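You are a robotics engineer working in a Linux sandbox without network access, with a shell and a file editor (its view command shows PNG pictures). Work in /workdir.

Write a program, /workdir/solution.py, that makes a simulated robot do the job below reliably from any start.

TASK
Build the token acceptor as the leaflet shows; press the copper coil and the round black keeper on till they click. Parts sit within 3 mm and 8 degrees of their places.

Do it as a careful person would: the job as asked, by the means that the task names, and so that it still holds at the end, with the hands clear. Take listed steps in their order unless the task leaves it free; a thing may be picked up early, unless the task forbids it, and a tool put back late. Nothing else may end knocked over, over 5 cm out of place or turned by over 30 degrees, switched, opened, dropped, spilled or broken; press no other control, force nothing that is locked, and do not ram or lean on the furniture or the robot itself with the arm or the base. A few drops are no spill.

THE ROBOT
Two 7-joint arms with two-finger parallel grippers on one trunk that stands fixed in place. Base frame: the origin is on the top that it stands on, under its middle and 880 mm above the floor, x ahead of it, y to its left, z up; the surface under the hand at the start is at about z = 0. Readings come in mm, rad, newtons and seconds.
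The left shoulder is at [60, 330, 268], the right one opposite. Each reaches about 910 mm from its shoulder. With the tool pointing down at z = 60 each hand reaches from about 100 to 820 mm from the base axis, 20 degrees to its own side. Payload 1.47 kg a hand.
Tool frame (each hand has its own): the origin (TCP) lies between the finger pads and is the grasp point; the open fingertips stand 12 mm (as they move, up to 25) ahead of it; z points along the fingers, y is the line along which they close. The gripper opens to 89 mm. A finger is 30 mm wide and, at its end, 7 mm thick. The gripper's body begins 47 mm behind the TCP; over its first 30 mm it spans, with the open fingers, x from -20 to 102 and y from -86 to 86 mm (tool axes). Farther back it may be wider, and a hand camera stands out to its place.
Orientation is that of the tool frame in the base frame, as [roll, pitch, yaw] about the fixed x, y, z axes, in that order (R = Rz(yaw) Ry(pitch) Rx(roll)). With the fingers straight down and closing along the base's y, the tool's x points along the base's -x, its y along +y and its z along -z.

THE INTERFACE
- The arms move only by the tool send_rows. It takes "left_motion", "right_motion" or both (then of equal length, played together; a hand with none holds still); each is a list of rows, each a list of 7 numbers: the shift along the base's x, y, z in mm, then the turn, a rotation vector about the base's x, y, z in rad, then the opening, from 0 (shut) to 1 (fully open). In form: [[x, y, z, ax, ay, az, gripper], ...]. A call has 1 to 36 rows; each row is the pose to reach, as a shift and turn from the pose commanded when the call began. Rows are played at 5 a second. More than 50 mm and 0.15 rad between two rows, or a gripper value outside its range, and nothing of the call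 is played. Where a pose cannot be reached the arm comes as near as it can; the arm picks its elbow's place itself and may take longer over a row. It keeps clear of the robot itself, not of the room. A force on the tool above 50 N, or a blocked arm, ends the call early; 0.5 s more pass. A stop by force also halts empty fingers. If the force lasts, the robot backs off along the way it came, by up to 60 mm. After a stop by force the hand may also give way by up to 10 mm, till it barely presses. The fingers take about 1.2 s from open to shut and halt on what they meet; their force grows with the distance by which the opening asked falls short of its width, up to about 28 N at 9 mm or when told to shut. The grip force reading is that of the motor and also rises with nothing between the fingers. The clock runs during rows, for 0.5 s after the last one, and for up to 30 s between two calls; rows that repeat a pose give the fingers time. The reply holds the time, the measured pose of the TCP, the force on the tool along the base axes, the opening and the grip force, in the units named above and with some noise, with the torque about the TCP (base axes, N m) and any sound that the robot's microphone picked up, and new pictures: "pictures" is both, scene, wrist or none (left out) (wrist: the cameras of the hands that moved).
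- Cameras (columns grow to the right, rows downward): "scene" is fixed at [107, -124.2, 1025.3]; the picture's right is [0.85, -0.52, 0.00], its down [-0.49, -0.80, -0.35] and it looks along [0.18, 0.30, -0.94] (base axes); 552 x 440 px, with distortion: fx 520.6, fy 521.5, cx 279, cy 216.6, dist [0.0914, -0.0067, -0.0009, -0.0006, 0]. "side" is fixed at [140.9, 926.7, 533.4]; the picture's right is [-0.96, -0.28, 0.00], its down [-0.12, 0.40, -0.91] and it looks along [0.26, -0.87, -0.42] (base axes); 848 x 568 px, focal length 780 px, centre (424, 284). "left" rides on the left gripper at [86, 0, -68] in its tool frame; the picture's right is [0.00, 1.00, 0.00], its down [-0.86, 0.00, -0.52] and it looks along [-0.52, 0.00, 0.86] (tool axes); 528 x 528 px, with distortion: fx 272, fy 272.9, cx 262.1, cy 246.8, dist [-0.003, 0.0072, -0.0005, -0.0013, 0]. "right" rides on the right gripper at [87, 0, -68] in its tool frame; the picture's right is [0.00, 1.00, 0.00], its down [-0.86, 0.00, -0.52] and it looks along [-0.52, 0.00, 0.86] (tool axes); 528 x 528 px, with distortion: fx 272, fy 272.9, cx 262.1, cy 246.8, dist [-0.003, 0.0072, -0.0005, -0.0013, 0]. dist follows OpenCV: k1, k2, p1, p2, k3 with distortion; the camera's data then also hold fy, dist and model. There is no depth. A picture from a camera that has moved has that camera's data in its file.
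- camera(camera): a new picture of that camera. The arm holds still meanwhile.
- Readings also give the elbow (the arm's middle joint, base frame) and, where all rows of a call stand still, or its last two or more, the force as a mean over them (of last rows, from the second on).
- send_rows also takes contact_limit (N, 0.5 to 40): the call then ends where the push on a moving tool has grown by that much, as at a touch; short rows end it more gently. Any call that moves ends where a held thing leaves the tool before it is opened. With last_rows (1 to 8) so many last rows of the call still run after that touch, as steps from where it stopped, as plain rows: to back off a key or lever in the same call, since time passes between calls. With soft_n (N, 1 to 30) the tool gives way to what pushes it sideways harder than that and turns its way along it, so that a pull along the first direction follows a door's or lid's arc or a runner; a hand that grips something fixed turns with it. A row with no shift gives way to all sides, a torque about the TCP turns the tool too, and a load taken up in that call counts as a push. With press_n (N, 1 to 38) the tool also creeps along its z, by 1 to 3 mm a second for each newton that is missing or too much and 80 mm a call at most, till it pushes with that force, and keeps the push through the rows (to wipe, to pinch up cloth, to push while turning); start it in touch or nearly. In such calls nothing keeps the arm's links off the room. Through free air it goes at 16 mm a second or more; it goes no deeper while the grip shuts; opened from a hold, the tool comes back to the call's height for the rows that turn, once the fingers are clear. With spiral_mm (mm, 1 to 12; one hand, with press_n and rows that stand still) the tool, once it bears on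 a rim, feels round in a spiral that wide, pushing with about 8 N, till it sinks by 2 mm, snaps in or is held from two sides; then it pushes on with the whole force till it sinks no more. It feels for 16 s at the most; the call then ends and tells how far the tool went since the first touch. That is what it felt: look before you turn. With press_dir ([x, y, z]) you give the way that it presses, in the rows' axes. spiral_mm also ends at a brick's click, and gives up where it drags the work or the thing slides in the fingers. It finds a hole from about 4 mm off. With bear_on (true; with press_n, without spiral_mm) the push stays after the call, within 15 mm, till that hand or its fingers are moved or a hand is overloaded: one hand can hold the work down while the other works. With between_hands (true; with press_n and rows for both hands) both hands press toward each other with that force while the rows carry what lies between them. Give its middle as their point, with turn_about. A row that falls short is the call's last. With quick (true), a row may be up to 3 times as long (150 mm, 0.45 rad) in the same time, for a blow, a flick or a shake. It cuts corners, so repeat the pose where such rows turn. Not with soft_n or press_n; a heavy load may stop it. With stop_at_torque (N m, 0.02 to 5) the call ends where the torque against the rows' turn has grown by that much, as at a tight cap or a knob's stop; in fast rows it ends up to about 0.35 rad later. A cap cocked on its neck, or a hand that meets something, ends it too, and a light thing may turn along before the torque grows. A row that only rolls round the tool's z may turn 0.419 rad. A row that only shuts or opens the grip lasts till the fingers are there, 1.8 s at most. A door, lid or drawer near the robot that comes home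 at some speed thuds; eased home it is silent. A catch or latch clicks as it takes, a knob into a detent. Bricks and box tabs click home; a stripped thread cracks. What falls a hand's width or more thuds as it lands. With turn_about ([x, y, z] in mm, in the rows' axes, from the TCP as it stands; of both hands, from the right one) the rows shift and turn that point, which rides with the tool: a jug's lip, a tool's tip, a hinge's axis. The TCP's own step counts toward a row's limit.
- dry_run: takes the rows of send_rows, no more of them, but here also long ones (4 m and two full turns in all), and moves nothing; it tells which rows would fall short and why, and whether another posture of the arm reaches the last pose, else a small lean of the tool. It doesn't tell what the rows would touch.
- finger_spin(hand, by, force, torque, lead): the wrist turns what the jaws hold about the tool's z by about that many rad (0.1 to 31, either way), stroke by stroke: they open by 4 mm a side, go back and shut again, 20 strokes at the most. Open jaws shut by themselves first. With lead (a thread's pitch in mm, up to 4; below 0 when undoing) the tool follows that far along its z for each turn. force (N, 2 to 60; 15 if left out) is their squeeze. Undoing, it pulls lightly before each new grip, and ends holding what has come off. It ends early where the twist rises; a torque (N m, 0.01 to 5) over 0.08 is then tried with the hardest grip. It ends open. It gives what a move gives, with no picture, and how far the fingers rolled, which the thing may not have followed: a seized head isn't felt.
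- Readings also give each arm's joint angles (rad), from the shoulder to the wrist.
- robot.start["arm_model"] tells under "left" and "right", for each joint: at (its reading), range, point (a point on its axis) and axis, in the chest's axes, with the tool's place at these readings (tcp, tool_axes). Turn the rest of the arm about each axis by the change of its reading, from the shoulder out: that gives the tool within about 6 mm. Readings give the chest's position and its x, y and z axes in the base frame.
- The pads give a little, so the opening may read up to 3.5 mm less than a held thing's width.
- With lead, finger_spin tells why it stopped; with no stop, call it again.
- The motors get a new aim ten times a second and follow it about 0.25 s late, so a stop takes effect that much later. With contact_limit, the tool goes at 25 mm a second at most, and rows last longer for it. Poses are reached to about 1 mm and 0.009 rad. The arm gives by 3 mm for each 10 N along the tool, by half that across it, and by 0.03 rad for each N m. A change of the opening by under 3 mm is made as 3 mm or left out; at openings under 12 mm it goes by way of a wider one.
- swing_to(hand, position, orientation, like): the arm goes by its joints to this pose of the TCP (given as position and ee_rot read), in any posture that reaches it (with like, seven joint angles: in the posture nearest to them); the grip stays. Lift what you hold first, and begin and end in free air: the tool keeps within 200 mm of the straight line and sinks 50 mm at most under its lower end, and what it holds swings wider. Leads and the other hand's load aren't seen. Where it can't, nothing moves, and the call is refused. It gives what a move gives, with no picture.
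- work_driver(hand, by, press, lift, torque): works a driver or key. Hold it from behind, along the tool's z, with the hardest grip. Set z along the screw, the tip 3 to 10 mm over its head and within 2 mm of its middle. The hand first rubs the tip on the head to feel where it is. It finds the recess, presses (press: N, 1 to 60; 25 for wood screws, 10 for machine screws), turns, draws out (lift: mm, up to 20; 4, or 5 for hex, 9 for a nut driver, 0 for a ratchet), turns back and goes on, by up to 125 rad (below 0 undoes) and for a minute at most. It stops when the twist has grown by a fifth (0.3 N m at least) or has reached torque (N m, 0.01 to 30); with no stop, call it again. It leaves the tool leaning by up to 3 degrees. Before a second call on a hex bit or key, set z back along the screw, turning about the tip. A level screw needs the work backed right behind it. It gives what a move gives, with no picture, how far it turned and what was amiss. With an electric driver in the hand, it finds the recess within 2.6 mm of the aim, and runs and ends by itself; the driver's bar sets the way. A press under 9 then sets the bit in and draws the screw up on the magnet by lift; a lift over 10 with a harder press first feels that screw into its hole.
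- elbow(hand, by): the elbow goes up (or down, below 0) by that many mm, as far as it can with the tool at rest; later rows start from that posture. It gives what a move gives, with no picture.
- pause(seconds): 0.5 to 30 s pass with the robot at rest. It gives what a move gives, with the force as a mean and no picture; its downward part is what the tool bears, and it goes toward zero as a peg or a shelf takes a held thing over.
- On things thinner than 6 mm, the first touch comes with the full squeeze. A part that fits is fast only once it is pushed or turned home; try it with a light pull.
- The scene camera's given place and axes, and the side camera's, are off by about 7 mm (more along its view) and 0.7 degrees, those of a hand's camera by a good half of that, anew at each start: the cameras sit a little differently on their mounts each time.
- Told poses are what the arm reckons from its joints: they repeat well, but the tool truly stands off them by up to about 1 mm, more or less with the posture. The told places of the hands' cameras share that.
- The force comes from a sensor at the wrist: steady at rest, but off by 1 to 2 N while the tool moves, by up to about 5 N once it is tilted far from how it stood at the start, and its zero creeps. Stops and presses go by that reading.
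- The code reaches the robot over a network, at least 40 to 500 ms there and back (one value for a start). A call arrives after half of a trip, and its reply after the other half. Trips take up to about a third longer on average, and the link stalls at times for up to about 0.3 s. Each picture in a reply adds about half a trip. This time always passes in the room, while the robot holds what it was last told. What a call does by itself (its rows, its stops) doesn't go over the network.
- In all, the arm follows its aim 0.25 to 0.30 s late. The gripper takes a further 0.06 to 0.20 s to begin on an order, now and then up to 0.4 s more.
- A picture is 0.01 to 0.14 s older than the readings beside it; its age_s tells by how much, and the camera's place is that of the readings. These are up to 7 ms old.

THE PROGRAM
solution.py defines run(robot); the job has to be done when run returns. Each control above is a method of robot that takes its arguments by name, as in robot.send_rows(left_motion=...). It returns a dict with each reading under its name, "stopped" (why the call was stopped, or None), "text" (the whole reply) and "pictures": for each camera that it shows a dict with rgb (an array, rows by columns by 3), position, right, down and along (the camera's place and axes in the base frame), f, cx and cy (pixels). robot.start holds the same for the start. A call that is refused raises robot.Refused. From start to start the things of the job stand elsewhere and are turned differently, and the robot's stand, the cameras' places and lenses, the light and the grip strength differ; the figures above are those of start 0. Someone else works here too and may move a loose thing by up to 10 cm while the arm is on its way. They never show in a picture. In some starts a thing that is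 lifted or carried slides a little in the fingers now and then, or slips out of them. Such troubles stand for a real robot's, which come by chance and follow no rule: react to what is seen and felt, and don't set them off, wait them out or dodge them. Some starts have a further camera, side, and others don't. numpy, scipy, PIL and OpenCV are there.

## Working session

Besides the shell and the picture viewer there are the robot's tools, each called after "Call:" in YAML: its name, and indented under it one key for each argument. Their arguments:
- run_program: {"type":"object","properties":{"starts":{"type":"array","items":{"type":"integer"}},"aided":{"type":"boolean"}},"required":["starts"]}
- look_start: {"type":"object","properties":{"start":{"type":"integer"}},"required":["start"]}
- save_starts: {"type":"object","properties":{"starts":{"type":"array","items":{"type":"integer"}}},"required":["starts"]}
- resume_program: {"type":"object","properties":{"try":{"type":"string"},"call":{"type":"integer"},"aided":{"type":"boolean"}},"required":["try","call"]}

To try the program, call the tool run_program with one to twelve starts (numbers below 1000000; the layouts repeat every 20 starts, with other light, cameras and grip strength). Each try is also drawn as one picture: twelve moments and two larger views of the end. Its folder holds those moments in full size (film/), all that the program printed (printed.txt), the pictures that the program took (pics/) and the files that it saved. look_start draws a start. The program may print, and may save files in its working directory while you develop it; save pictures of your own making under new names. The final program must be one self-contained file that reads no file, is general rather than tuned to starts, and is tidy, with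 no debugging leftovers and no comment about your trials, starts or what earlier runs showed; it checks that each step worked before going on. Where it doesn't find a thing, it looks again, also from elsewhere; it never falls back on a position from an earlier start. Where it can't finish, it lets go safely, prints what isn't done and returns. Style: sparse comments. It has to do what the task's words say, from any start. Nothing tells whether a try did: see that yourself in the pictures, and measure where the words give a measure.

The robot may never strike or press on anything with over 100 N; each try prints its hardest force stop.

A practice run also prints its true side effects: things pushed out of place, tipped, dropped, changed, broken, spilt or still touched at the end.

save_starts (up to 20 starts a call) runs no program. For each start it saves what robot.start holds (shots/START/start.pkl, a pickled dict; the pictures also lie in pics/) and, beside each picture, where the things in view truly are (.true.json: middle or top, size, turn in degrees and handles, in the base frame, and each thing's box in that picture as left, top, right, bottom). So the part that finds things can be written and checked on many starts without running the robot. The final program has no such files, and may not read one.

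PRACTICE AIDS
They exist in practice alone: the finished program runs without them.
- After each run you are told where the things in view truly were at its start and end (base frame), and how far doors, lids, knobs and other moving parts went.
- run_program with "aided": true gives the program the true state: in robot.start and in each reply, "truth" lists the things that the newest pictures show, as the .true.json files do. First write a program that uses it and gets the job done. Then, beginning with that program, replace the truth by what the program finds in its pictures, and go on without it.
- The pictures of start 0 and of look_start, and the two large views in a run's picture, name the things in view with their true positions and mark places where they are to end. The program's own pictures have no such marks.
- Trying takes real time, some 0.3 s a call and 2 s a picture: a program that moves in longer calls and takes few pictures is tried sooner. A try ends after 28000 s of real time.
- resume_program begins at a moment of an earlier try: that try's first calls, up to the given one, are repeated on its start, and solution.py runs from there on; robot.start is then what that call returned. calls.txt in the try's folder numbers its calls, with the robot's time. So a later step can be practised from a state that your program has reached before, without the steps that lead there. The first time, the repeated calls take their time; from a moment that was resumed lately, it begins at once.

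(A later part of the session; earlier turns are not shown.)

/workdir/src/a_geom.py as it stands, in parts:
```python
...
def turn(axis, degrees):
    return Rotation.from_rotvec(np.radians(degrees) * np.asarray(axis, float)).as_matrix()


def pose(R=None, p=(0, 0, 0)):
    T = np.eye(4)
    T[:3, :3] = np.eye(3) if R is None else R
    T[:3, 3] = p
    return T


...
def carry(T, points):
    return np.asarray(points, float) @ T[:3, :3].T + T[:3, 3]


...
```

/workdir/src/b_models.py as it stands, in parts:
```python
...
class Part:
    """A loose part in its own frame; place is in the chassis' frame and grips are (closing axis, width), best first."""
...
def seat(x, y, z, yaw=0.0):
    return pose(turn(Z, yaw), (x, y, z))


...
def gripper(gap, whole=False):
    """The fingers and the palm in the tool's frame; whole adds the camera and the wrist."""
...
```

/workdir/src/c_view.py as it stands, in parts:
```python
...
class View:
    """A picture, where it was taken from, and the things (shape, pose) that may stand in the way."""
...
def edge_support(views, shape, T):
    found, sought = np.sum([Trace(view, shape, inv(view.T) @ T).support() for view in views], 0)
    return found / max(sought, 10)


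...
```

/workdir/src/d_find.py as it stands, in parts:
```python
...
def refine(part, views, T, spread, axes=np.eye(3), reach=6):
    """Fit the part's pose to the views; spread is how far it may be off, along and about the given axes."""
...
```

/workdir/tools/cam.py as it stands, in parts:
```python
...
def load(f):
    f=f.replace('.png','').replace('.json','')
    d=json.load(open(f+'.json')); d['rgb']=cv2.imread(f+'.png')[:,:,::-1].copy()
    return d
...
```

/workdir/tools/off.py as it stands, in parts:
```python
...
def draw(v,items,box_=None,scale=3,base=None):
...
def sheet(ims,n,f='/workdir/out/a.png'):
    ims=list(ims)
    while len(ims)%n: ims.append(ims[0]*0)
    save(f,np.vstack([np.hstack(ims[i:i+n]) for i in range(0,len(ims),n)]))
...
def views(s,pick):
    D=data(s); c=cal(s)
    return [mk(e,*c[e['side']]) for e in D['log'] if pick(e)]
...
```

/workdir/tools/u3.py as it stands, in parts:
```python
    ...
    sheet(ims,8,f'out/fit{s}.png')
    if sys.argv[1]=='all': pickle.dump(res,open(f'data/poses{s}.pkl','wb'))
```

```bash
cd /workdir && ls -la --time-style=full-iso runs/013_start13/views/001.pkl runs/013_start6/views/001.pkl runs/013_start13/log.txt runs/013_start6/log.txt | cut -c24-; cut -c1-200 runs/013_start6/log.txt
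```

```text
t  13527 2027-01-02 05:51:24.477123688 +0000 runs/013_start13/log.txt
t 842316 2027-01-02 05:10:03.988445121 +0000 runs/013_start13/views/001.pkl
t   6923 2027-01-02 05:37:59.696515800 +0000 runs/013_start6/log.txt
t 841903 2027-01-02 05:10:00.021827828 +0000 runs/013_start6/views/001.pkl
14 26s p5 calib left [254.61  20.05   0.  ] 0.75
25 48s p10 calib right [254.65  20.14   0.  ] 0.73
25 48s p10 survey ()
25 48s p10 checkpoint
30 72s p12 inspect slug magnet 0.80 ([ 145.16 -154.17   11.03] [ 1. -0.  0.])
31 72s p12 plan slug magnet False 7.00 right 16 31.00 -70.16 24.00 68.66 44.00 [ 4.    0.   27.99]
33 78s p13 pregrasp 0.85 [-0.1  0.5 -0. ][-0. -0. -1.]
34 83s p13 at pick [0.  0.3 0.1][-0.   0.1 -0.1] None
35 85s p13 grip 15.90 16
38 97s p13 put down [0.  0.3 0.2][-0.2 -0.2 -0. ] None
44 110s p15 inspect slug magnet 0.84 ([ 304.89 -118.9    19.98] [-0. -0.  1.])
45 110s p15 plan slug magnet True 2.06 right 22 37.00 -25.59 0.02 32.10 0.00 [ 0.    0.   25.46]
47 116s p16 pregrasp 0.88 [-0.5  0.1 -0. ][ 0.  -0.   0.1]
48 121s p16 at pick [ 0.3 -0.2 -0.4][ 0.1 -0.  -0.2] None
49 122s p16 grip 21.90 22
52 129s p17 in hand 0.51 [-0.  -0.2  1.5][ 0.  -0.1 -0.2]
52 129s p17 slid? 0.70 [-0.3 -0.2  1.9][-0.  -9.7  0.1]
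52 129s p17 frame [-0.1  0.   0. ][-0.  -0.1  0. ]
54 131s p18 in hand 0.61 [ 0.  -0.1  0. ][-0.  0.  0.]
54 131s p18 slid? 0.67 [-0.2 -0.2 -0.4][-0.1 24.4 -0.1]
54 131s p18 frame [-0.1  0.   0. ][ 0.  -0.1  0.1]
56 135s p18 over [-0.2  0.3  7.1][-0.1  0.3  0.2]
57 137s p18 down [-0.2  0.2  2.4][-0.1  0.3  0.2] True
60 140s p19 seated slug magnet 0.77 [-0.2  0.  -0. ][ 2.7 -0.9  0.5]
60 140s p19 checkpoint
67 154s p21 inspect weighing rocker 1.01 ([261.55 192.3   19.4 ] [-0.  0.  1.])
68 154s p21 plan weighing rocker True 4.26 left 15 30.00 37.49 0.09 -45.76 0.00 [ 2.    0.74 24.48]
70 163s p22 pregrasp 0.99 [-0.1 -0.5 -0. ][ 0.  -0.  -0.5]
71 168s p22 at pick [-0.2  0.  -0.5][-0.1 -0.  -0. ] None
72 169s p22 grip 14.90 15
76 178s p23 in hand 0.76 [0.  0.1 0.7][-0.1 -0.4 -0.4]
76 178s p23 frame [-0.3 -0.3  0.1][0. 0. 0.]
79 182s p23 over [ 0.2  0.4 14.6][-0.1 -0.3  0.2]
80 186s p23 down [ 0.4  0.1 -0.7][-0.1 -0.1  0.2] True
83 190s p24 seated weighing rocker 0.98 [ 0.1 -0.4 -0. ][ 0.7 -0.1  0.8]
83 190s p24 checkpoint
89 201s p26 inspect token rail 1.01 ([146.98  68.52  13.34] [ 0.2  -0.19  0.96])
90 201s p26 plan token rail True 5.50 left 12 27.00 115.56 15.93 -41.50 0.00 [-8.    0.   21.42]
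93 214s p27 pregrasp 1.04 [-0.8 -0.1 -0. ][-0.   0.  -0.1]
94 219s p27 at pick [ 0.1 -0.2  0.1][-0.1 -0.   0.2] None
95 221s p27 grip 11.90 12
99 231s p28 in hand 0.88 [-0.   0.1 -0.1][ 0.   0.4 -0.2]
99 231s p28 frame [-0.  -0.2 -0.1][ 0.  0. -0.]
102 235s p28 over [ 0.1 -0.6 12.9][ 0.1 -0.1  0.1]
103 239s p28 down [-0.2 -0.5 -0.1][-0.1 -0.   0.1] False
106 242s p29 seated token rail 0.98 [-0.  -0.8 -0. ][-0.5 -1.4  0. ]
106 242s p29 checkpoint
112 254s p31 inspect lockout coil 0.92 ([341.77 234.56   7.59] [-0.  0.  1.])
113 254s p31 plan lockout coil True 2.51 left 22 37.00 97.92 0.01 -13.18 0.00 [-4.    0.   19.96]
116 267s p32 pregrasp -0.07 [-1.5  0.3  0. ][-0. -0.  0.]
116 267s p32 TROUBLE the lockout coil is not where it was
121 280s p34 inspect lockout coil gone
128 288s p37 search lockout coil left [423.22 241.9    7.56]
133 301s p39 inspect lockout coil 0.93 ([423.15 241.51   7.61] [-0. -0.  1.])
134 301s p39 plan lockout coil True 1.91 left 22 37.00 -65.78 0.02 -23.09 0.00 [-4.    0.   19.96]
136 310s p40 pregrasp 1.03 [-0.2 -0.1 -0. ][-0.  0.  0.]
137 315s p40 at pick [-0.5  0.1  0.3][-0.1  0.2  0.2] None
138 317s p40 grip 21.90 22
141 323s p41 in hand 0.70 [ 0.  -0.1  0.3][ 0.  -0.3 -0. ]
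141 323s p41 frame [-0.1 -0.1 -0. ][-0.  -0.  -0.2]
143 326s p41 over [-0.4 -0.  13.5][-0.2  0.  -0.3]
144 330s p41 down [ 0.2 -0.1  0.4][-0.2  0.  -0.3] True
147 333s p42 seated lockout coil 0.87 [-0.3  0.   0. ][-0.   0.6 -0. ]
149 338s p42 touch [-0.3 -0.   1.2][0.3 0.  0. ]
150 340s p42 press 20 [-0.2  0.1 -0.1][0.3 0.1 0. ] (-5.40 9.20 19.30) llow a turn about the tool's z of: [2.618, -3.491] | chest position: [0.2, -0.1, 267.9] | chest axes: [[1.0, 0.0, 0.0002], [0.0, 
151 342s p42 press 38 [ 0.   0.1 -0.1][0.4 0.3 0.1] (-10.40 16.50 37.30) eft joints allow a turn about the tool's z of: [2.618, -4.189] | chest position: [0.1, -0.1, 267.9] | chest axes: [[1.0, 0.0, 0
152 344s p42 TROUBLE the left arm did not get there (out of reach)
159 358s p44 inspect lockout coil 0.00 None
161 361s p45 inspect lockout coil 0.00 None
163 366s p46 inspect lockout coil 0.00 None
165 371s p47 inspect lockout coil 0.00 None
171 380s p50 search lockout coil right [281.7   -7.65  48.43]
175 391s p52 inspect lockout coil 0.00 None
177 395s p53 inspect lockout coil 0.00 None
179 399s p54 inspect lockout coil 0.00 None
181 404s p55 inspect lockout coil 0.00 None
187 413s p58 search lockout coil right [281.64  -7.88  48.63]
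191 425s p60 inspect lockout coil 0.00 None
193 429s p61 inspect lockout coil 0.00 None
195 433s p62 inspect lockout coil 0.00 None
197 438s p63 inspect lockout coil 0.00 None
203 447s p66 search lockout coil right [281.75  -7.8   48.64]
207 459s p68 inspect lockout coil 0.00 None
209 462s p69 inspect lockout coil 0.00 None
211 467s p70 inspect lockout coil 0.00 None
213 472s p71 inspect lockout coil 0.00 None
219 480s p74 search lockout coil right False
226 499s p77 search lockout coil left False
233 523s p80 search lockout coil right [281.58  -7.94  48.32]
237 538s p82 inspect lockout coil 0.00 None
239 541s p83 inspect lockout coil 0.00 None
241 546s p84 inspect lockout coil 0.00 None
243 550s p85 inspect lockout coil 0.00 None
249 559s p88 search lockout coil right [281.76  -7.76  48.74]
253 571s p90 inspect lockout coil 0.00 None
255 574s p91 inspect lockout coil 0.00 None
257 579s p92 inspect lockout coil 0.00 None
259 584s p93 inspect lockout coil 0.00 None
265 592s p96 search lockout coil right False
272 612s p99 search lockout coil left False
279 636s p102 search lockout coil right [281.51  -8.19  48.4 ]
283 650s p104 inspect lockout coil 0.00 None
285 653s p105 inspect lockout coil 0.00 None
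287 658s p106 inspect lockout coil 0.00 None
289 662s p107 inspect lockout coil 0.00 None
295 672s p110 search lockout coil right [281.6   -7.8   48.58]
```

```bash
cd /workdir && cut -c1-170 runs/013_start13/log.txt | head -90
```

```text
14 28s p5 calib left [254.98 -80.05   0.  ] 0.73
25 50s p10 calib right [254.67 -79.78   0.  ] 0.71
25 50s p10 survey ()
25 50s p10 checkpoint
30 81s p12 inspect slug magnet 0.79 ([ 227.27 -291.9    11.61] [ 1. -0. -0.])
31 81s p12 plan slug magnet False 6.38 right 16 31.00 -39.76 24.00 68.80 52.00 [-2.    0.   27.99]
33 87s p13 pregrasp 0.76 [-0.1  0.1 -0. ][ 0.   0.1 -0. ]
34 92s p13 at pick [-0.4  0.3  0.1][-0.   0.1 -0. ] None
35 94s p13 grip 0.00 16
36 96s p13 TROUBLE the slug magnet is not in the fingers as meant
41 109s p15 inspect slug magnet gone
48 118s p18 search slug magnet right [ 278.08 -305.29   11.08]
53 136s p20 inspect slug magnet 0.81 ([ 278.38 -305.1    11.18] [1. 0. 0.])
54 136s p20 plan slug magnet False 5.21 right 16 31.00 -29.20 24.00 67.98 52.00 [-4.   -0.   23.99]
56 143s p21 pregrasp 0.84 [-0.3  0.5 -0. ][0.  0.  1.3]
57 148s p21 at pick [-0.3 -0.1  0.2][-0.2 -0.1  0.1] None
58 150s p21 grip 16.10 16
61 161s p21 put down [-0.   0.3  0.2][0.1 0.  0. ] None
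67 175s p23 inspect slug magnet 0.74 ([ 346.93 -380.49    8.46] [-0.  0.  1.])
68 175s p23 plan slug magnet True 1.62 right 16 31.00 62.90 0.01 -48.92 0.00 [ 0.    0.   24.49]
71 184s p24 pregrasp 0.80 [-0.   0.1 -0. ][-0.   0.   1.3]
72 189s p24 at pick [0.1 0.2 0.2][-0.   0.1  0.1] None
73 190s p24 grip 16.10 16
76 197s p25 in hand 0.43 [-0.   0.2  0.9][-0.1  0.8  0.4]
76 197s p25 slid? 0.75 [0.3 0.2 1.1][ -0.  -25.3   0.2]
76 197s p25 frame [ 0.1 -0.1  0.3][0. 0. 0.]
76 197s p25 TROUBLE the slug magnet has slid too far in the fingers
78 206s p25 put down [ 0.4 -0.4  0.3][-0.2  0.1  0.1] None
84 218s p27 inspect slug magnet 0.78 ([ 346.98 -380.99    8.19] [-0.  0.  1.])
85 218s p27 plan slug magnet True 1.62 right 16 31.00 62.71 0.01 -48.92 0.00 [ 0.    0.   24.49]
88 227s p28 pregrasp 0.81 [-0.2 -0.2 -0. ][-0.   0.   0.7]
89 232s p28 at pick [-0.   0.  -0.2][ 0.3 -0.  -0. ] None
90 234s p28 grip 16.10 16
93 240s p29 in hand 0.53 [0.  0.1 1.4][-0.   0.3  0.1]
93 240s p29 slid? 0.70 [-0.4  0.1  1.3][-0.   7.   0.2]
93 240s p29 frame [ 0.2 -0.2  0.4][0. 0. 0.]
95 243s p30 in hand 0.70 [-0.   0.1 -0.1][-0.  -0.   0.1]
95 243s p30 frame [ 0.1 -0.1  0.3][0. 0. 0.]
98 247s p30 over [ 0.6 -0.2  6.6][ 0.1  0.1 -0.2]
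99 249s p30 down [ 0.2 -0.2  4.4][ 0.1  0.1 -0.2] True
100 267s p30 spiral [-0.7 -0.5 -0.7][ 1.8 -0.6  1.1] None
102 271s p30 TROUBLE the right arm did not get there (out of reach)
107 282s p32 inspect slug magnet 0.72 ([283.13 -76.15  49.32] [0. 0. 1.])
108 282s p32 plan slug magnet True 2.09 right 22 37.00 40.03 0.04 41.08 0.00 [ 0.    0.   25.46]
110 289s p33 pregrasp 0.67 [-0.5  0.3 -0. ][0.1 0.  1.1]
111 294s p33 at pick [-0.2  0.1  0.1][ 0.2  0.1 -0.3] None
112 296s p33 grip 22.10 22
115 300s p34 in hand 0.36 [ 0.  -0.   0.4][-0.1 -0.   0.1]
115 300s p34 slid? 0.68 [-0.2  0.   0.2][ -0.  -16.7   0.2]
115 300s p34 frame [ 0.4 -0.3  0. ][-0.1 -0.1  0. ]
117 303s p35 in hand 0.58 [0.  0.2 0. ][-0.   0.3  0.1]
117 303s p35 slid? 0.60 [-1.1  0.2  1.2][0.  4.9 0.1]
117 303s p35 frame [ 0.1 -0.2  0.2][-0.1 -0.   0.1]
119 306s p35 over [-0.1 -0.2  6.8][-0.   0.2  0. ]
120 309s p35 down [-0.1 -0.3  2.7][-0.   0.2  0. ] True
121 315s p35 spiral [ 0.4 -1.3  1.3][ 0.9 -0.2  0.4] stopped in row 2 (right hand): it sank and bears again, or is held from two sides; the commanded pose is now the meas
124 318s p36 seated slug magnet 0.73 [-0.6  1.1 -0. ][ 4.5  1.1 -0.2]
124 318s p36 checkpoint
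131 334s p38 inspect weighing rocker 0.99 ([259.7   33.94  18.81] [-0. -0.  1.])
132 334s p38 plan weighing rocker False 9.47 left 40 55.00 -61.59 0.03 30.45 0.00 [ 8.    1.73 20.37]
134 342s p39 pregrasp 1.01 [ 0.1 -0.1 -0. ][ 0.  -0.  -0.3]
135 347s p39 at pick [0.1 0.4 0.1][-0.2  0.   0. ] None
136 349s p39 grip 40.10 40
139 359s p39 put down [0.3 0.1 0.1][ 0.2 -0.2  0. ] None
145 372s p41 inspect weighing rocker 1.01 ([349.09 175.32   6.7 ] [-0.  0.  1.])
146 372s p41 plan weighing rocker True 4.40 left 15 30.00 -67.32 0.04 -37.10 0.00 [ 2.    0.74 24.48]
148 378s p42 pregrasp 1.02 [ 0.5  0.1 -0. ][ 0.  -0.1 -0.7]
149 383s p42 at pick [-0.  -0.2  0.1][-0.3 -0.1  0.1] None
150 385s p42 grip 14.90 15
153 391s p43 in hand 0.74 [-0.   0.  -0.1][-0.1 -0.5 -0.2]
153 391s p43 frame [ 0.4 -0.1 -0.1][0.1 0.  0.1]
155 394s p43 over [ 0.3  0.1 13.9][-0.1 -0.   0. ]
156 398s p43 down [ 0.5  0.1 -0.2][-0.1 -0.   0. ] False
159 402s p44 seated weighing rocker 0.97 [ 0.4 -0.3  0. ][ 0.1 -0.4  2. ]
159 402s p44 checkpoint
165 415s p46 inspect token rail 0.97 ([223.92 123.23  13.24] [-0.22 -0.23  0.95])
166 415s p46 plan token rail True 3.68 left 12 27.00 -86.21 18.47 -35.23 0.00 [-0.    0.   23.42]
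168 423s p47 pregrasp 1.07 [ 0.2 -0.2 -0. ][ 0.1 -0.1 -0. ]
169 428s p47 at pick [ 0.2 -0.2  0.2][-0.   0.1  0.3] None
170 430s p47 grip 12.00 12
173 436s p48 in hand 0.86 [-0.1  0.  -1.3][-0.   0.4 -0.5]
173 436s p48 frame [ 0.2  0.1 -0.1][ 0.  0. -0.]
176 440s p48 over [ 0.6  0.1 13. ][ 0.2 -0.2 -0.2]
177 444s p48 down [ 0.1 -1.   0.4][-0.1 -0.1 -0.3] True
180 448s p49 seated token rail 1.00 [-0.1 -0.7 -0. ][-0.7 -0.7 -0.4]
180 448s p49 checkpoint
187 464s p51 inspect lockout coil 0.93 ([341.24 -65.86  19.41] [0. 0. 1.])
188 464s p51 plan lockout coil True 1.65 right 22 37.00 -43.18 0.03 44.79 0.00 [ 0.    0.   19.96]
190 472s p52 pregrasp 0.85 [ 0.4  0.2 -0. ][-0. -0. -0.]
191 477s p52 at pick [-0.4 -0.   0.1][ 0.1  0.2 -0.1] None
```

```bash
cd /workdir/runs/013_start6 && sed -n '/^--- 149/,/^--- 154/p' texts.txt | grep -v -E "^right|^chest|elbow|allow a turn" | cut -c1-330; grep -i -E "sound|click|thud|heard|microph" texts.txt ../013_start13/texts.txt | cut -c1-200 | head
```

```text
--- 149 send_rows {'contact_limit': 4}
t: 338.4
left_position: [281.3, -8.0, 82.0]
left_ee_rot: [-3.141, 0.006, -1.402]
left_ft_force: [-0.1, -0.1, -0.7]
left_ft_torque: [0.04, 0.0, 0.0]
left_finger_gap: 0.0
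left_grip_force: 22.3
left_joint angles: [1.527, 0.044, -0.534, 2.468, 0.033, 0.641, -0.433]
head pan, tilt: [-0.105, 1.107]
stopped in row 11 (left hand): the force on the tool changed by as much as was asked; the commanded pose now lies on the row's line, as far along as the tool got
--- 150 send_rows {'press_n': 20, 'press_dir': [0, 0, -1]}
t: 340.4
left_position: [281.4, -7.9, 80.7]
left_ee_rot: [3.14, 0.006, -1.402]
left_ft_force: [-5.4, 9.2, 19.3]
left_mean force: [-4.88, 8.37, 17.75]
left_ft_torque: [0.16, 0.07, -0.02]
left_finger_gap: 0.0
left_grip_force: 22.3
left_joint angles: [1.524, 0.049, -0.531, 2.468, 0.04, 0.639, -0.442]
head pan, tilt: [-0.105, 1.107]
heard: snap
--- 151 send_rows {'press_n': 38, 'press_dir': [0, 0, -1]}
t: 342.4
left_position: [281.6, -7.9, 80.7]
left_ee_rot: [3.138, 0.007, -1.401]
left_ft_force: [-10.4, 16.5, 37.3]
left_mean force: [-10.06, 16.24, 36.5]
left_ft_torque: [0.31, 0.17, -0.01]
left_finger_gap: 0.0
left_grip_force: 22.0
left_joint angles: [1.522, 0.051, -0.529, 2.466, 0.044, 0.641, -0.443]
head pan, tilt: [-0.105, 1.107]
--- 152 send_rows {}
t: 344.2
left_position: [281.4, -7.8, 110.9]
left_ee_rot: [-3.14, 0.005, -1.401]
left_ft_force: [-0.1, -0.4, -1.0]
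left_ft_torque: [0.06, -0.01, -0.01]
left_finger_gap: 0.0
left_grip_force: 22.5
left_joint angles: [1.51, -0.035, -0.517, 2.445, -0.03, 0.731, -0.387]
head pan, tilt: [-0.105, 1.107]
--- 153 send_rows {}
t: 346.1
left_position: [281.4, -8.2, 134.7]
left_ee_rot: [-3.14, 0.005, -1.401]
left_ft_force: [0.0, -0.4, -1.3]
left_ft_torque: [0.06, 0.0, -0.01]
left_finger_gap: 0.0
left_grip_force: 22.2
left_joint angles: [1.501, -0.089, -0.504, 2.417, -0.065, 0.808, -0.36]
head pan, tilt: [-0.105, 1.107]
--- 154 send_rows {}
texts.txt:heard: snap
../013_start13/texts.txt:heard: snap
../013_start13/texts.txt:heard: pop
../013_start13/texts.txt:heard: snap
../013_start13/texts.txt:heard: pop
```

```bash
cd /workdir/runs/013_start13 && cut -c1-150 log.txt | sed -n '91,125p'; sed -n '/^--- 99 /,/^--- 103/p' texts.txt | grep -v -E "^left|^chest|elbow|allow a turn|joint" | cut -c1-330
```

```text
192 479s p52 grip 21.60 22
195 486s p53 in hand 0.62 [0.  0.2 0.1][ 0.  -0.3  0. ]
195 486s p53 slid? 0.62 [-0.   0.2  0.1][-0.  -0.7 -0. ]
195 486s p53 frame [0.3 0.1 0.1][-0.1 -0.1  0. ]
198 491s p53 over [ 0.4  0.1 12.9][ 0.1 -0.1  0.4]
199 495s p53 down [0.2 0.1 0.7][ 0.1 -0.1  0.4] True
202 498s p54 seated lockout coil 0.94 [ 0.1 -0.1  0. ][ 0.4  0.4 -0. ]
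204 504s p54 touch [-0.1 -0.1  0.9][-0.2  0.  -0.1]
205 506s p54 press 20 [ 0.4  0.  -0.3][-0.2  0.1 -0.1] (-5.70 -7.00 19.20) 0, 564.0] | right joints allow a turn about the tool's z of: [4.014, -2.967
206 508s p54 press 38 [ 0.6  0.  -0.4][-0.3  0.2  0.1] (-12.20 -14.10 38.40)  [66.0, -363.0, 564.0] | right joints allow a turn about the tool's z of:
207 510s p54 TROUBLE the right arm did not get there (out of reach)
212 518s p56 inspect lockout coil 0.00 None
214 521s p57 inspect lockout coil 0.00 None
216 526s p58 inspect lockout coil 0.00 None
218 531s p59 inspect lockout coil 0.75 ([ 281.53 -107.56   49.05] [-0. -0.  1.])
219 531s p59 plan lockout coil True 2.31 right 22 37.00 55.47 0.01 55.39 0.00 [ 4.    0.   19.96]
221 538s p60 pregrasp 0.82 [ 0.3  0.3 -0. ][0. 0. 0.]
222 543s p60 at pick [-0.1 -0.1 -0.6][ 0.1  0.  -0.2] None
223 545s p60 grip 20.40 22
226 550s p61 in hand 0.66 [0.  0.1 0.7][0.  0.3 0. ]
226 550s p61 slid? 0.66 [0.1 0.1 0.6][ 0.   0.7 -0. ]
226 550s p61 frame [ 0.3 -0.4  0.4][-0.   0.  -0.3]
229 555s p61 over [ 0.4  0.6 13. ][ 0.1 -0.4 -0.1]
230 556s p61 down [-0.   0.1 11.5][ 0.1 -0.4 -0.1] True
231 564s p61 spiral [-2.9 -1.6  0.3][ 0.4 -0.6  0.1] stopped in row 2 (right hand): it sank and bears again, or is held from two sides; the commanded 
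234 567s p62 seated lockout coil 0.94 [-2.7 -2.5  0. ][ 0.5  0.6 -0. ]
236 570s p63 seated lockout coil 0.86 [-2.9 -2.5  0.1][0.1 0.5 0. ]
239 577s p64 seated lockout coil 0.47 [-1.7 -0.3 -1.2][-1.2 -1.  -0. ]
243 587s p66 inspect lockout coil 0.74 ([ 278.86 -110.29   50.01] [0.05 0.01 1.  ])
244 587s p66 plan lockout coil True 3.33 right 22 37.00 75.50 2.83 45.30 0.00 [ 4.   -0.   22.96]
247 601s p67 pregrasp 0.81 [-0.1  0.1 -0. ][-0.  0.  0.]
248 606s p67 at pick [-0.2 -0.   0.3][ 0.2 -0.1 -0. ] None
249 608s p67 grip 22.10 22
252 613s p68 in hand 0.60 [-0.  -0.2  0.2][0.1 0.1 0. ]
252 613s p68 slid? 0.61 [-0.5 -0.1  0.5][ 0.1  2.  -0. ]
--- 99 send_rows {'contact_limit': 4}
t: 249.1
right_position: [286.5, -76.1, 79.5]
right_ee_rot: [-3.136, 0.118, 0.0]
right_ft_force: [0.0, 0.2, -0.1]
right_ft_torque: [-0.02, 0.1, 0.01]
right_finger_gap: 16.1
right_grip_force: 27.8
stopped in row 6 (right hand): the force on the tool changed by as much as was asked; the commanded pose now lies on the row's line, as far along as the tool got
--- 100 send_rows {'press_n': 8, 'press_dir': [0, 0, -1], 'spiral_mm': 3}
t: 267.0
right_position: [285.3, -77.1, 74.4]
right_ee_rot: [-3.105, 0.105, 0.026]
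right_ft_force: [-4.5, 3.1, 9.5]
right_mean force: [0.03, 0.29, 7.06]
right_ft_torque: [0.02, 0.12, -0.05]
right_finger_gap: 16.1
right_grip_force: 27.7
the right tool went since the first touch: [-0.7, -1.0, -0.1]
--- 101 send_rows {}
t: 268.9
right_position: [285.3, -77.2, 74.4]
right_ee_rot: [-3.105, 0.105, 0.025]
right_ft_force: [0.6, 0.3, -0.6]
right_mean force: [0.35, 0.37, -0.19]
right_ft_torque: [-0.03, 0.1, 0.01]
right_finger_gap: 19.9
right_grip_force: 0.0
--- 102 send_rows {}
t: 270.7
right_position: [285.5, -79.8, 115.8]
right_ee_rot: [-3.105, 0.105, 0.025]
right_ft_force: [0.2, 0.1, -0.2]
right_ft_torque: [-0.01, 0.04, 0.0]
right_finger_gap: 19.9
right_grip_force: 0.0
--- 103 send_rows {}
```

```bash
cd /workdir && export OMP_NUM_THREADS=1 && python - <<'E'
import sys; sys.path.insert(0,'tools')
from off import *
def ld(r,n): return pickle.load(open('runs/%s/views/%03d.pkl'%(r,n),'rb'))
D=np.diag([1.,-1,-1]); ims=[];ims2=[]
for r,n,part,held in (('013_start6',17,MAGNET,pose(D@turn(Z,90),[0,0,25.46])),('013_start13',25,MAGNET,pose(D,[0,0,24.49])),('013_start13',29,MAGNET,pose(D,[0,0,24.49])),('013_start13',34,MAGNET,pose(D@turn(Z,90),[0,0,25.46])),('013_start13',53,COIL,pose(D,[0,0,19.96]))):
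    e=ld(r,n); v=View(e['pic'],e['mount']); v.rgb=255*(v.rgb/255)**0.5
    print(r,n,e['truth'][part.name],carry(e['tool'],held[:3,3]))
    ims.append(draw(v,[],(210,255,310,365),3)); ims2.append(draw(v,[(part.shape,e['tool']@held)],(210,255,310,365),3))
sheet(ims+ims2,5)
E
```

```text
013_start6 17 {'name': 'slug magnet', 'centre': [283.0, 25.0, 67.0], 'size': [16.0, 22.0, 16.0], 'yaw': -90.0, 'tilt': 180, 'foot_top_z': [59.0, 75.0]} [282.44  24.54  66.59]
013_start13 25 {'name': 'slug magnet', 'centre': [283.0, -75.0, 67.0], 'size': [16.0, 22.0, 16.0], 'yaw': -149.0, 'tilt': 90, 'foot_top_z': [59.0, 75.0]} [282.5  -75.39  67.81]
013_start13 29 {'name': 'slug magnet', 'centre': [284.0, -76.0, 67.0], 'size': [16.0, 22.0, 16.0], 'yaw': 28.0, 'tilt': 90, 'foot_top_z': [59.0, 75.0]} [282.65 -76.35  67.18]
013_start13 34 {'name': 'slug magnet', 'centre': [283.0, -76.0, 67.0], 'size': [16.0, 22.0, 16.0], 'yaw': 137.0, 'tilt': 90, 'foot_top_z': [59.0, 75.0]} [282.59 -75.76  67.43]
013_start13 53 {'name': 'lockout coil', 'centre': [282.0, -108.0, 73.0], 'size': [22.0, 22.0, 15.0], 'yaw': 171.0, 'tilt': 1, 'foot_top_z': [65.0, 80.0]} [ 281.3  -108.16   73.01]
```

View /workdir/out/a.png

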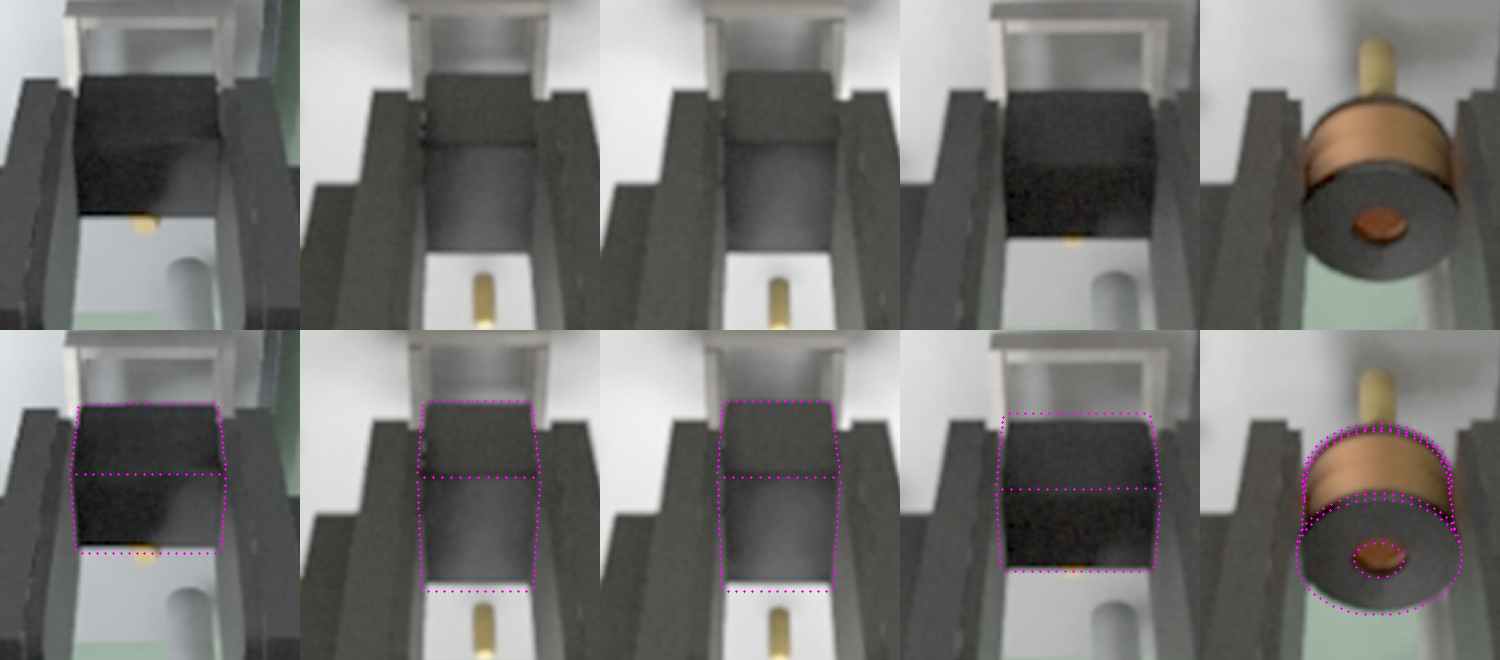

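```bash
cd /workdir && export OMP_NUM_THREADS=1 && cat > tools/u7.py <<'E'
from off import *
def ld(r,n): return pickle.load(open('runs/%s/views/%03d.pkl'%(r,n),'rb'))
D=np.diag([1.,-1,-1])
S=(0,1,2,3,4,5,7,9,10,11,12,14)
V={(s,n):views(s,lambda e:e['tag']==n) for s in S for n in ('slug magnet','token rail','lockout coil')}
H=[]
for r,n,held in (('013_start6',17,pose(D@turn(Z,90),[0,0,25.46])),('013_start13',25,pose(D,[0,0,24.49])),('013_start13',29,pose(D,[0,0,24.49])),('013_start13',34,pose(D@turn(Z,90),[0,0,25.46]))):
    e=ld(r,n); H.append((View(e['pic'],e['mount'],[(gripper(round(e['gap'])),e['tool'])]),e['tool'],held))
for gamma in (1,1.5,2.2):
  for v in sum(V.values(),[])+[h[0] for h in H]: v.image=cv2.GaussianBlur(255*(v.rgb/255)**gamma,(0,0),0.6).astype(np.float32)
  for k in (0,0.15,0.3,0.45,0.6):
    out=[]
    for name,part in (('slug magnet',Part("k","black",[box(-11+k,11-k,-8+k,8-k,-8+k,8-k,"black")],[],seat(0,0,0),[])),
                      ('token rail',Part("k","yellow",[box(-31+k,31-k,-6+k,6-k,-6+k,6-k,"yellow")],RAIL.shape.holes,seat(0,0,0),[]))):
        res=[]
        for s in S:
            vs=V[s,name]; T=pickle.load(open(f'data/poses{s}.pkl','rb'))[name]
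            T2=refine(part,vs,T,(3,3,3,.004,.004,.1),reach=0); res.append((edge_support(vs,part.shape,T2),T2[2,3]-T[2,3]))
        out.append(np.mean(res,0))
        if name=='slug magnet':
            hs=[]
            for v,at,held in H:
                T=refine(part,[v],at@held,(0.15,0.4,1,0.01,0.02,0.02),at[:3,:3],0); hs.append(edge_support([v],part.shape,T))
    print(gamma,k,*out,np.array(hs))
E
python tools/u7.py
```

```text
1 0 [0.73 0.04] [ 0.86 -0.01] [0.47 0.41 0.52 0.38]
1 0.15 [0.83 0.25] [0.88 0.14] [0.68 0.58 0.65 0.42]
1 0.3 [0.86 0.4 ] [0.83 0.23] [0.68 0.68 0.52 0.66]
1 0.45 [0.81 0.54] [0.74 0.29] [0.55 0.63 0.53 0.78]
1 0.6 [0.71 0.69] [0.63 0.31] [0.39 0.42 0.39 0.7 ]
1.5 0 [0.71 0.18] [ 0.85 -0.03] [0.53 0.43 0.42 0.37]
1.5 0.15 [0.79 0.36] [0.87 0.12] [0.68 0.57 0.53 0.45]
1.5 0.3 [0.79 0.52] [0.83 0.21] [0.52 0.65 0.44 0.66]
1.5 0.45 [0.72 0.72] [0.75 0.26] [0.35 0.4  0.29 0.61]
1.5 0.6 [0.61 0.97] [0.64 0.27] [0.28 0.27 0.24 0.4 ]
2.2 0 [0.58 0.02] [ 0.76 -0.07] [0.57 0.41 0.34 0.38]
2.2 0.15 [0.62 0.31] [0.8  0.08] [0.61 0.54 0.34 0.47]
2.2 0.3 [0.59 0.55] [0.78 0.2 ] [0.35 0.55 0.29 0.57]
2.2 0.45 [0.53 0.72] [0.72 0.28] [0.24 0.25 0.18 0.29]
2.2 0.6 [0.46 0.88] [0.63 0.3 ] [0.18 0.2  0.14 0.21]
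```

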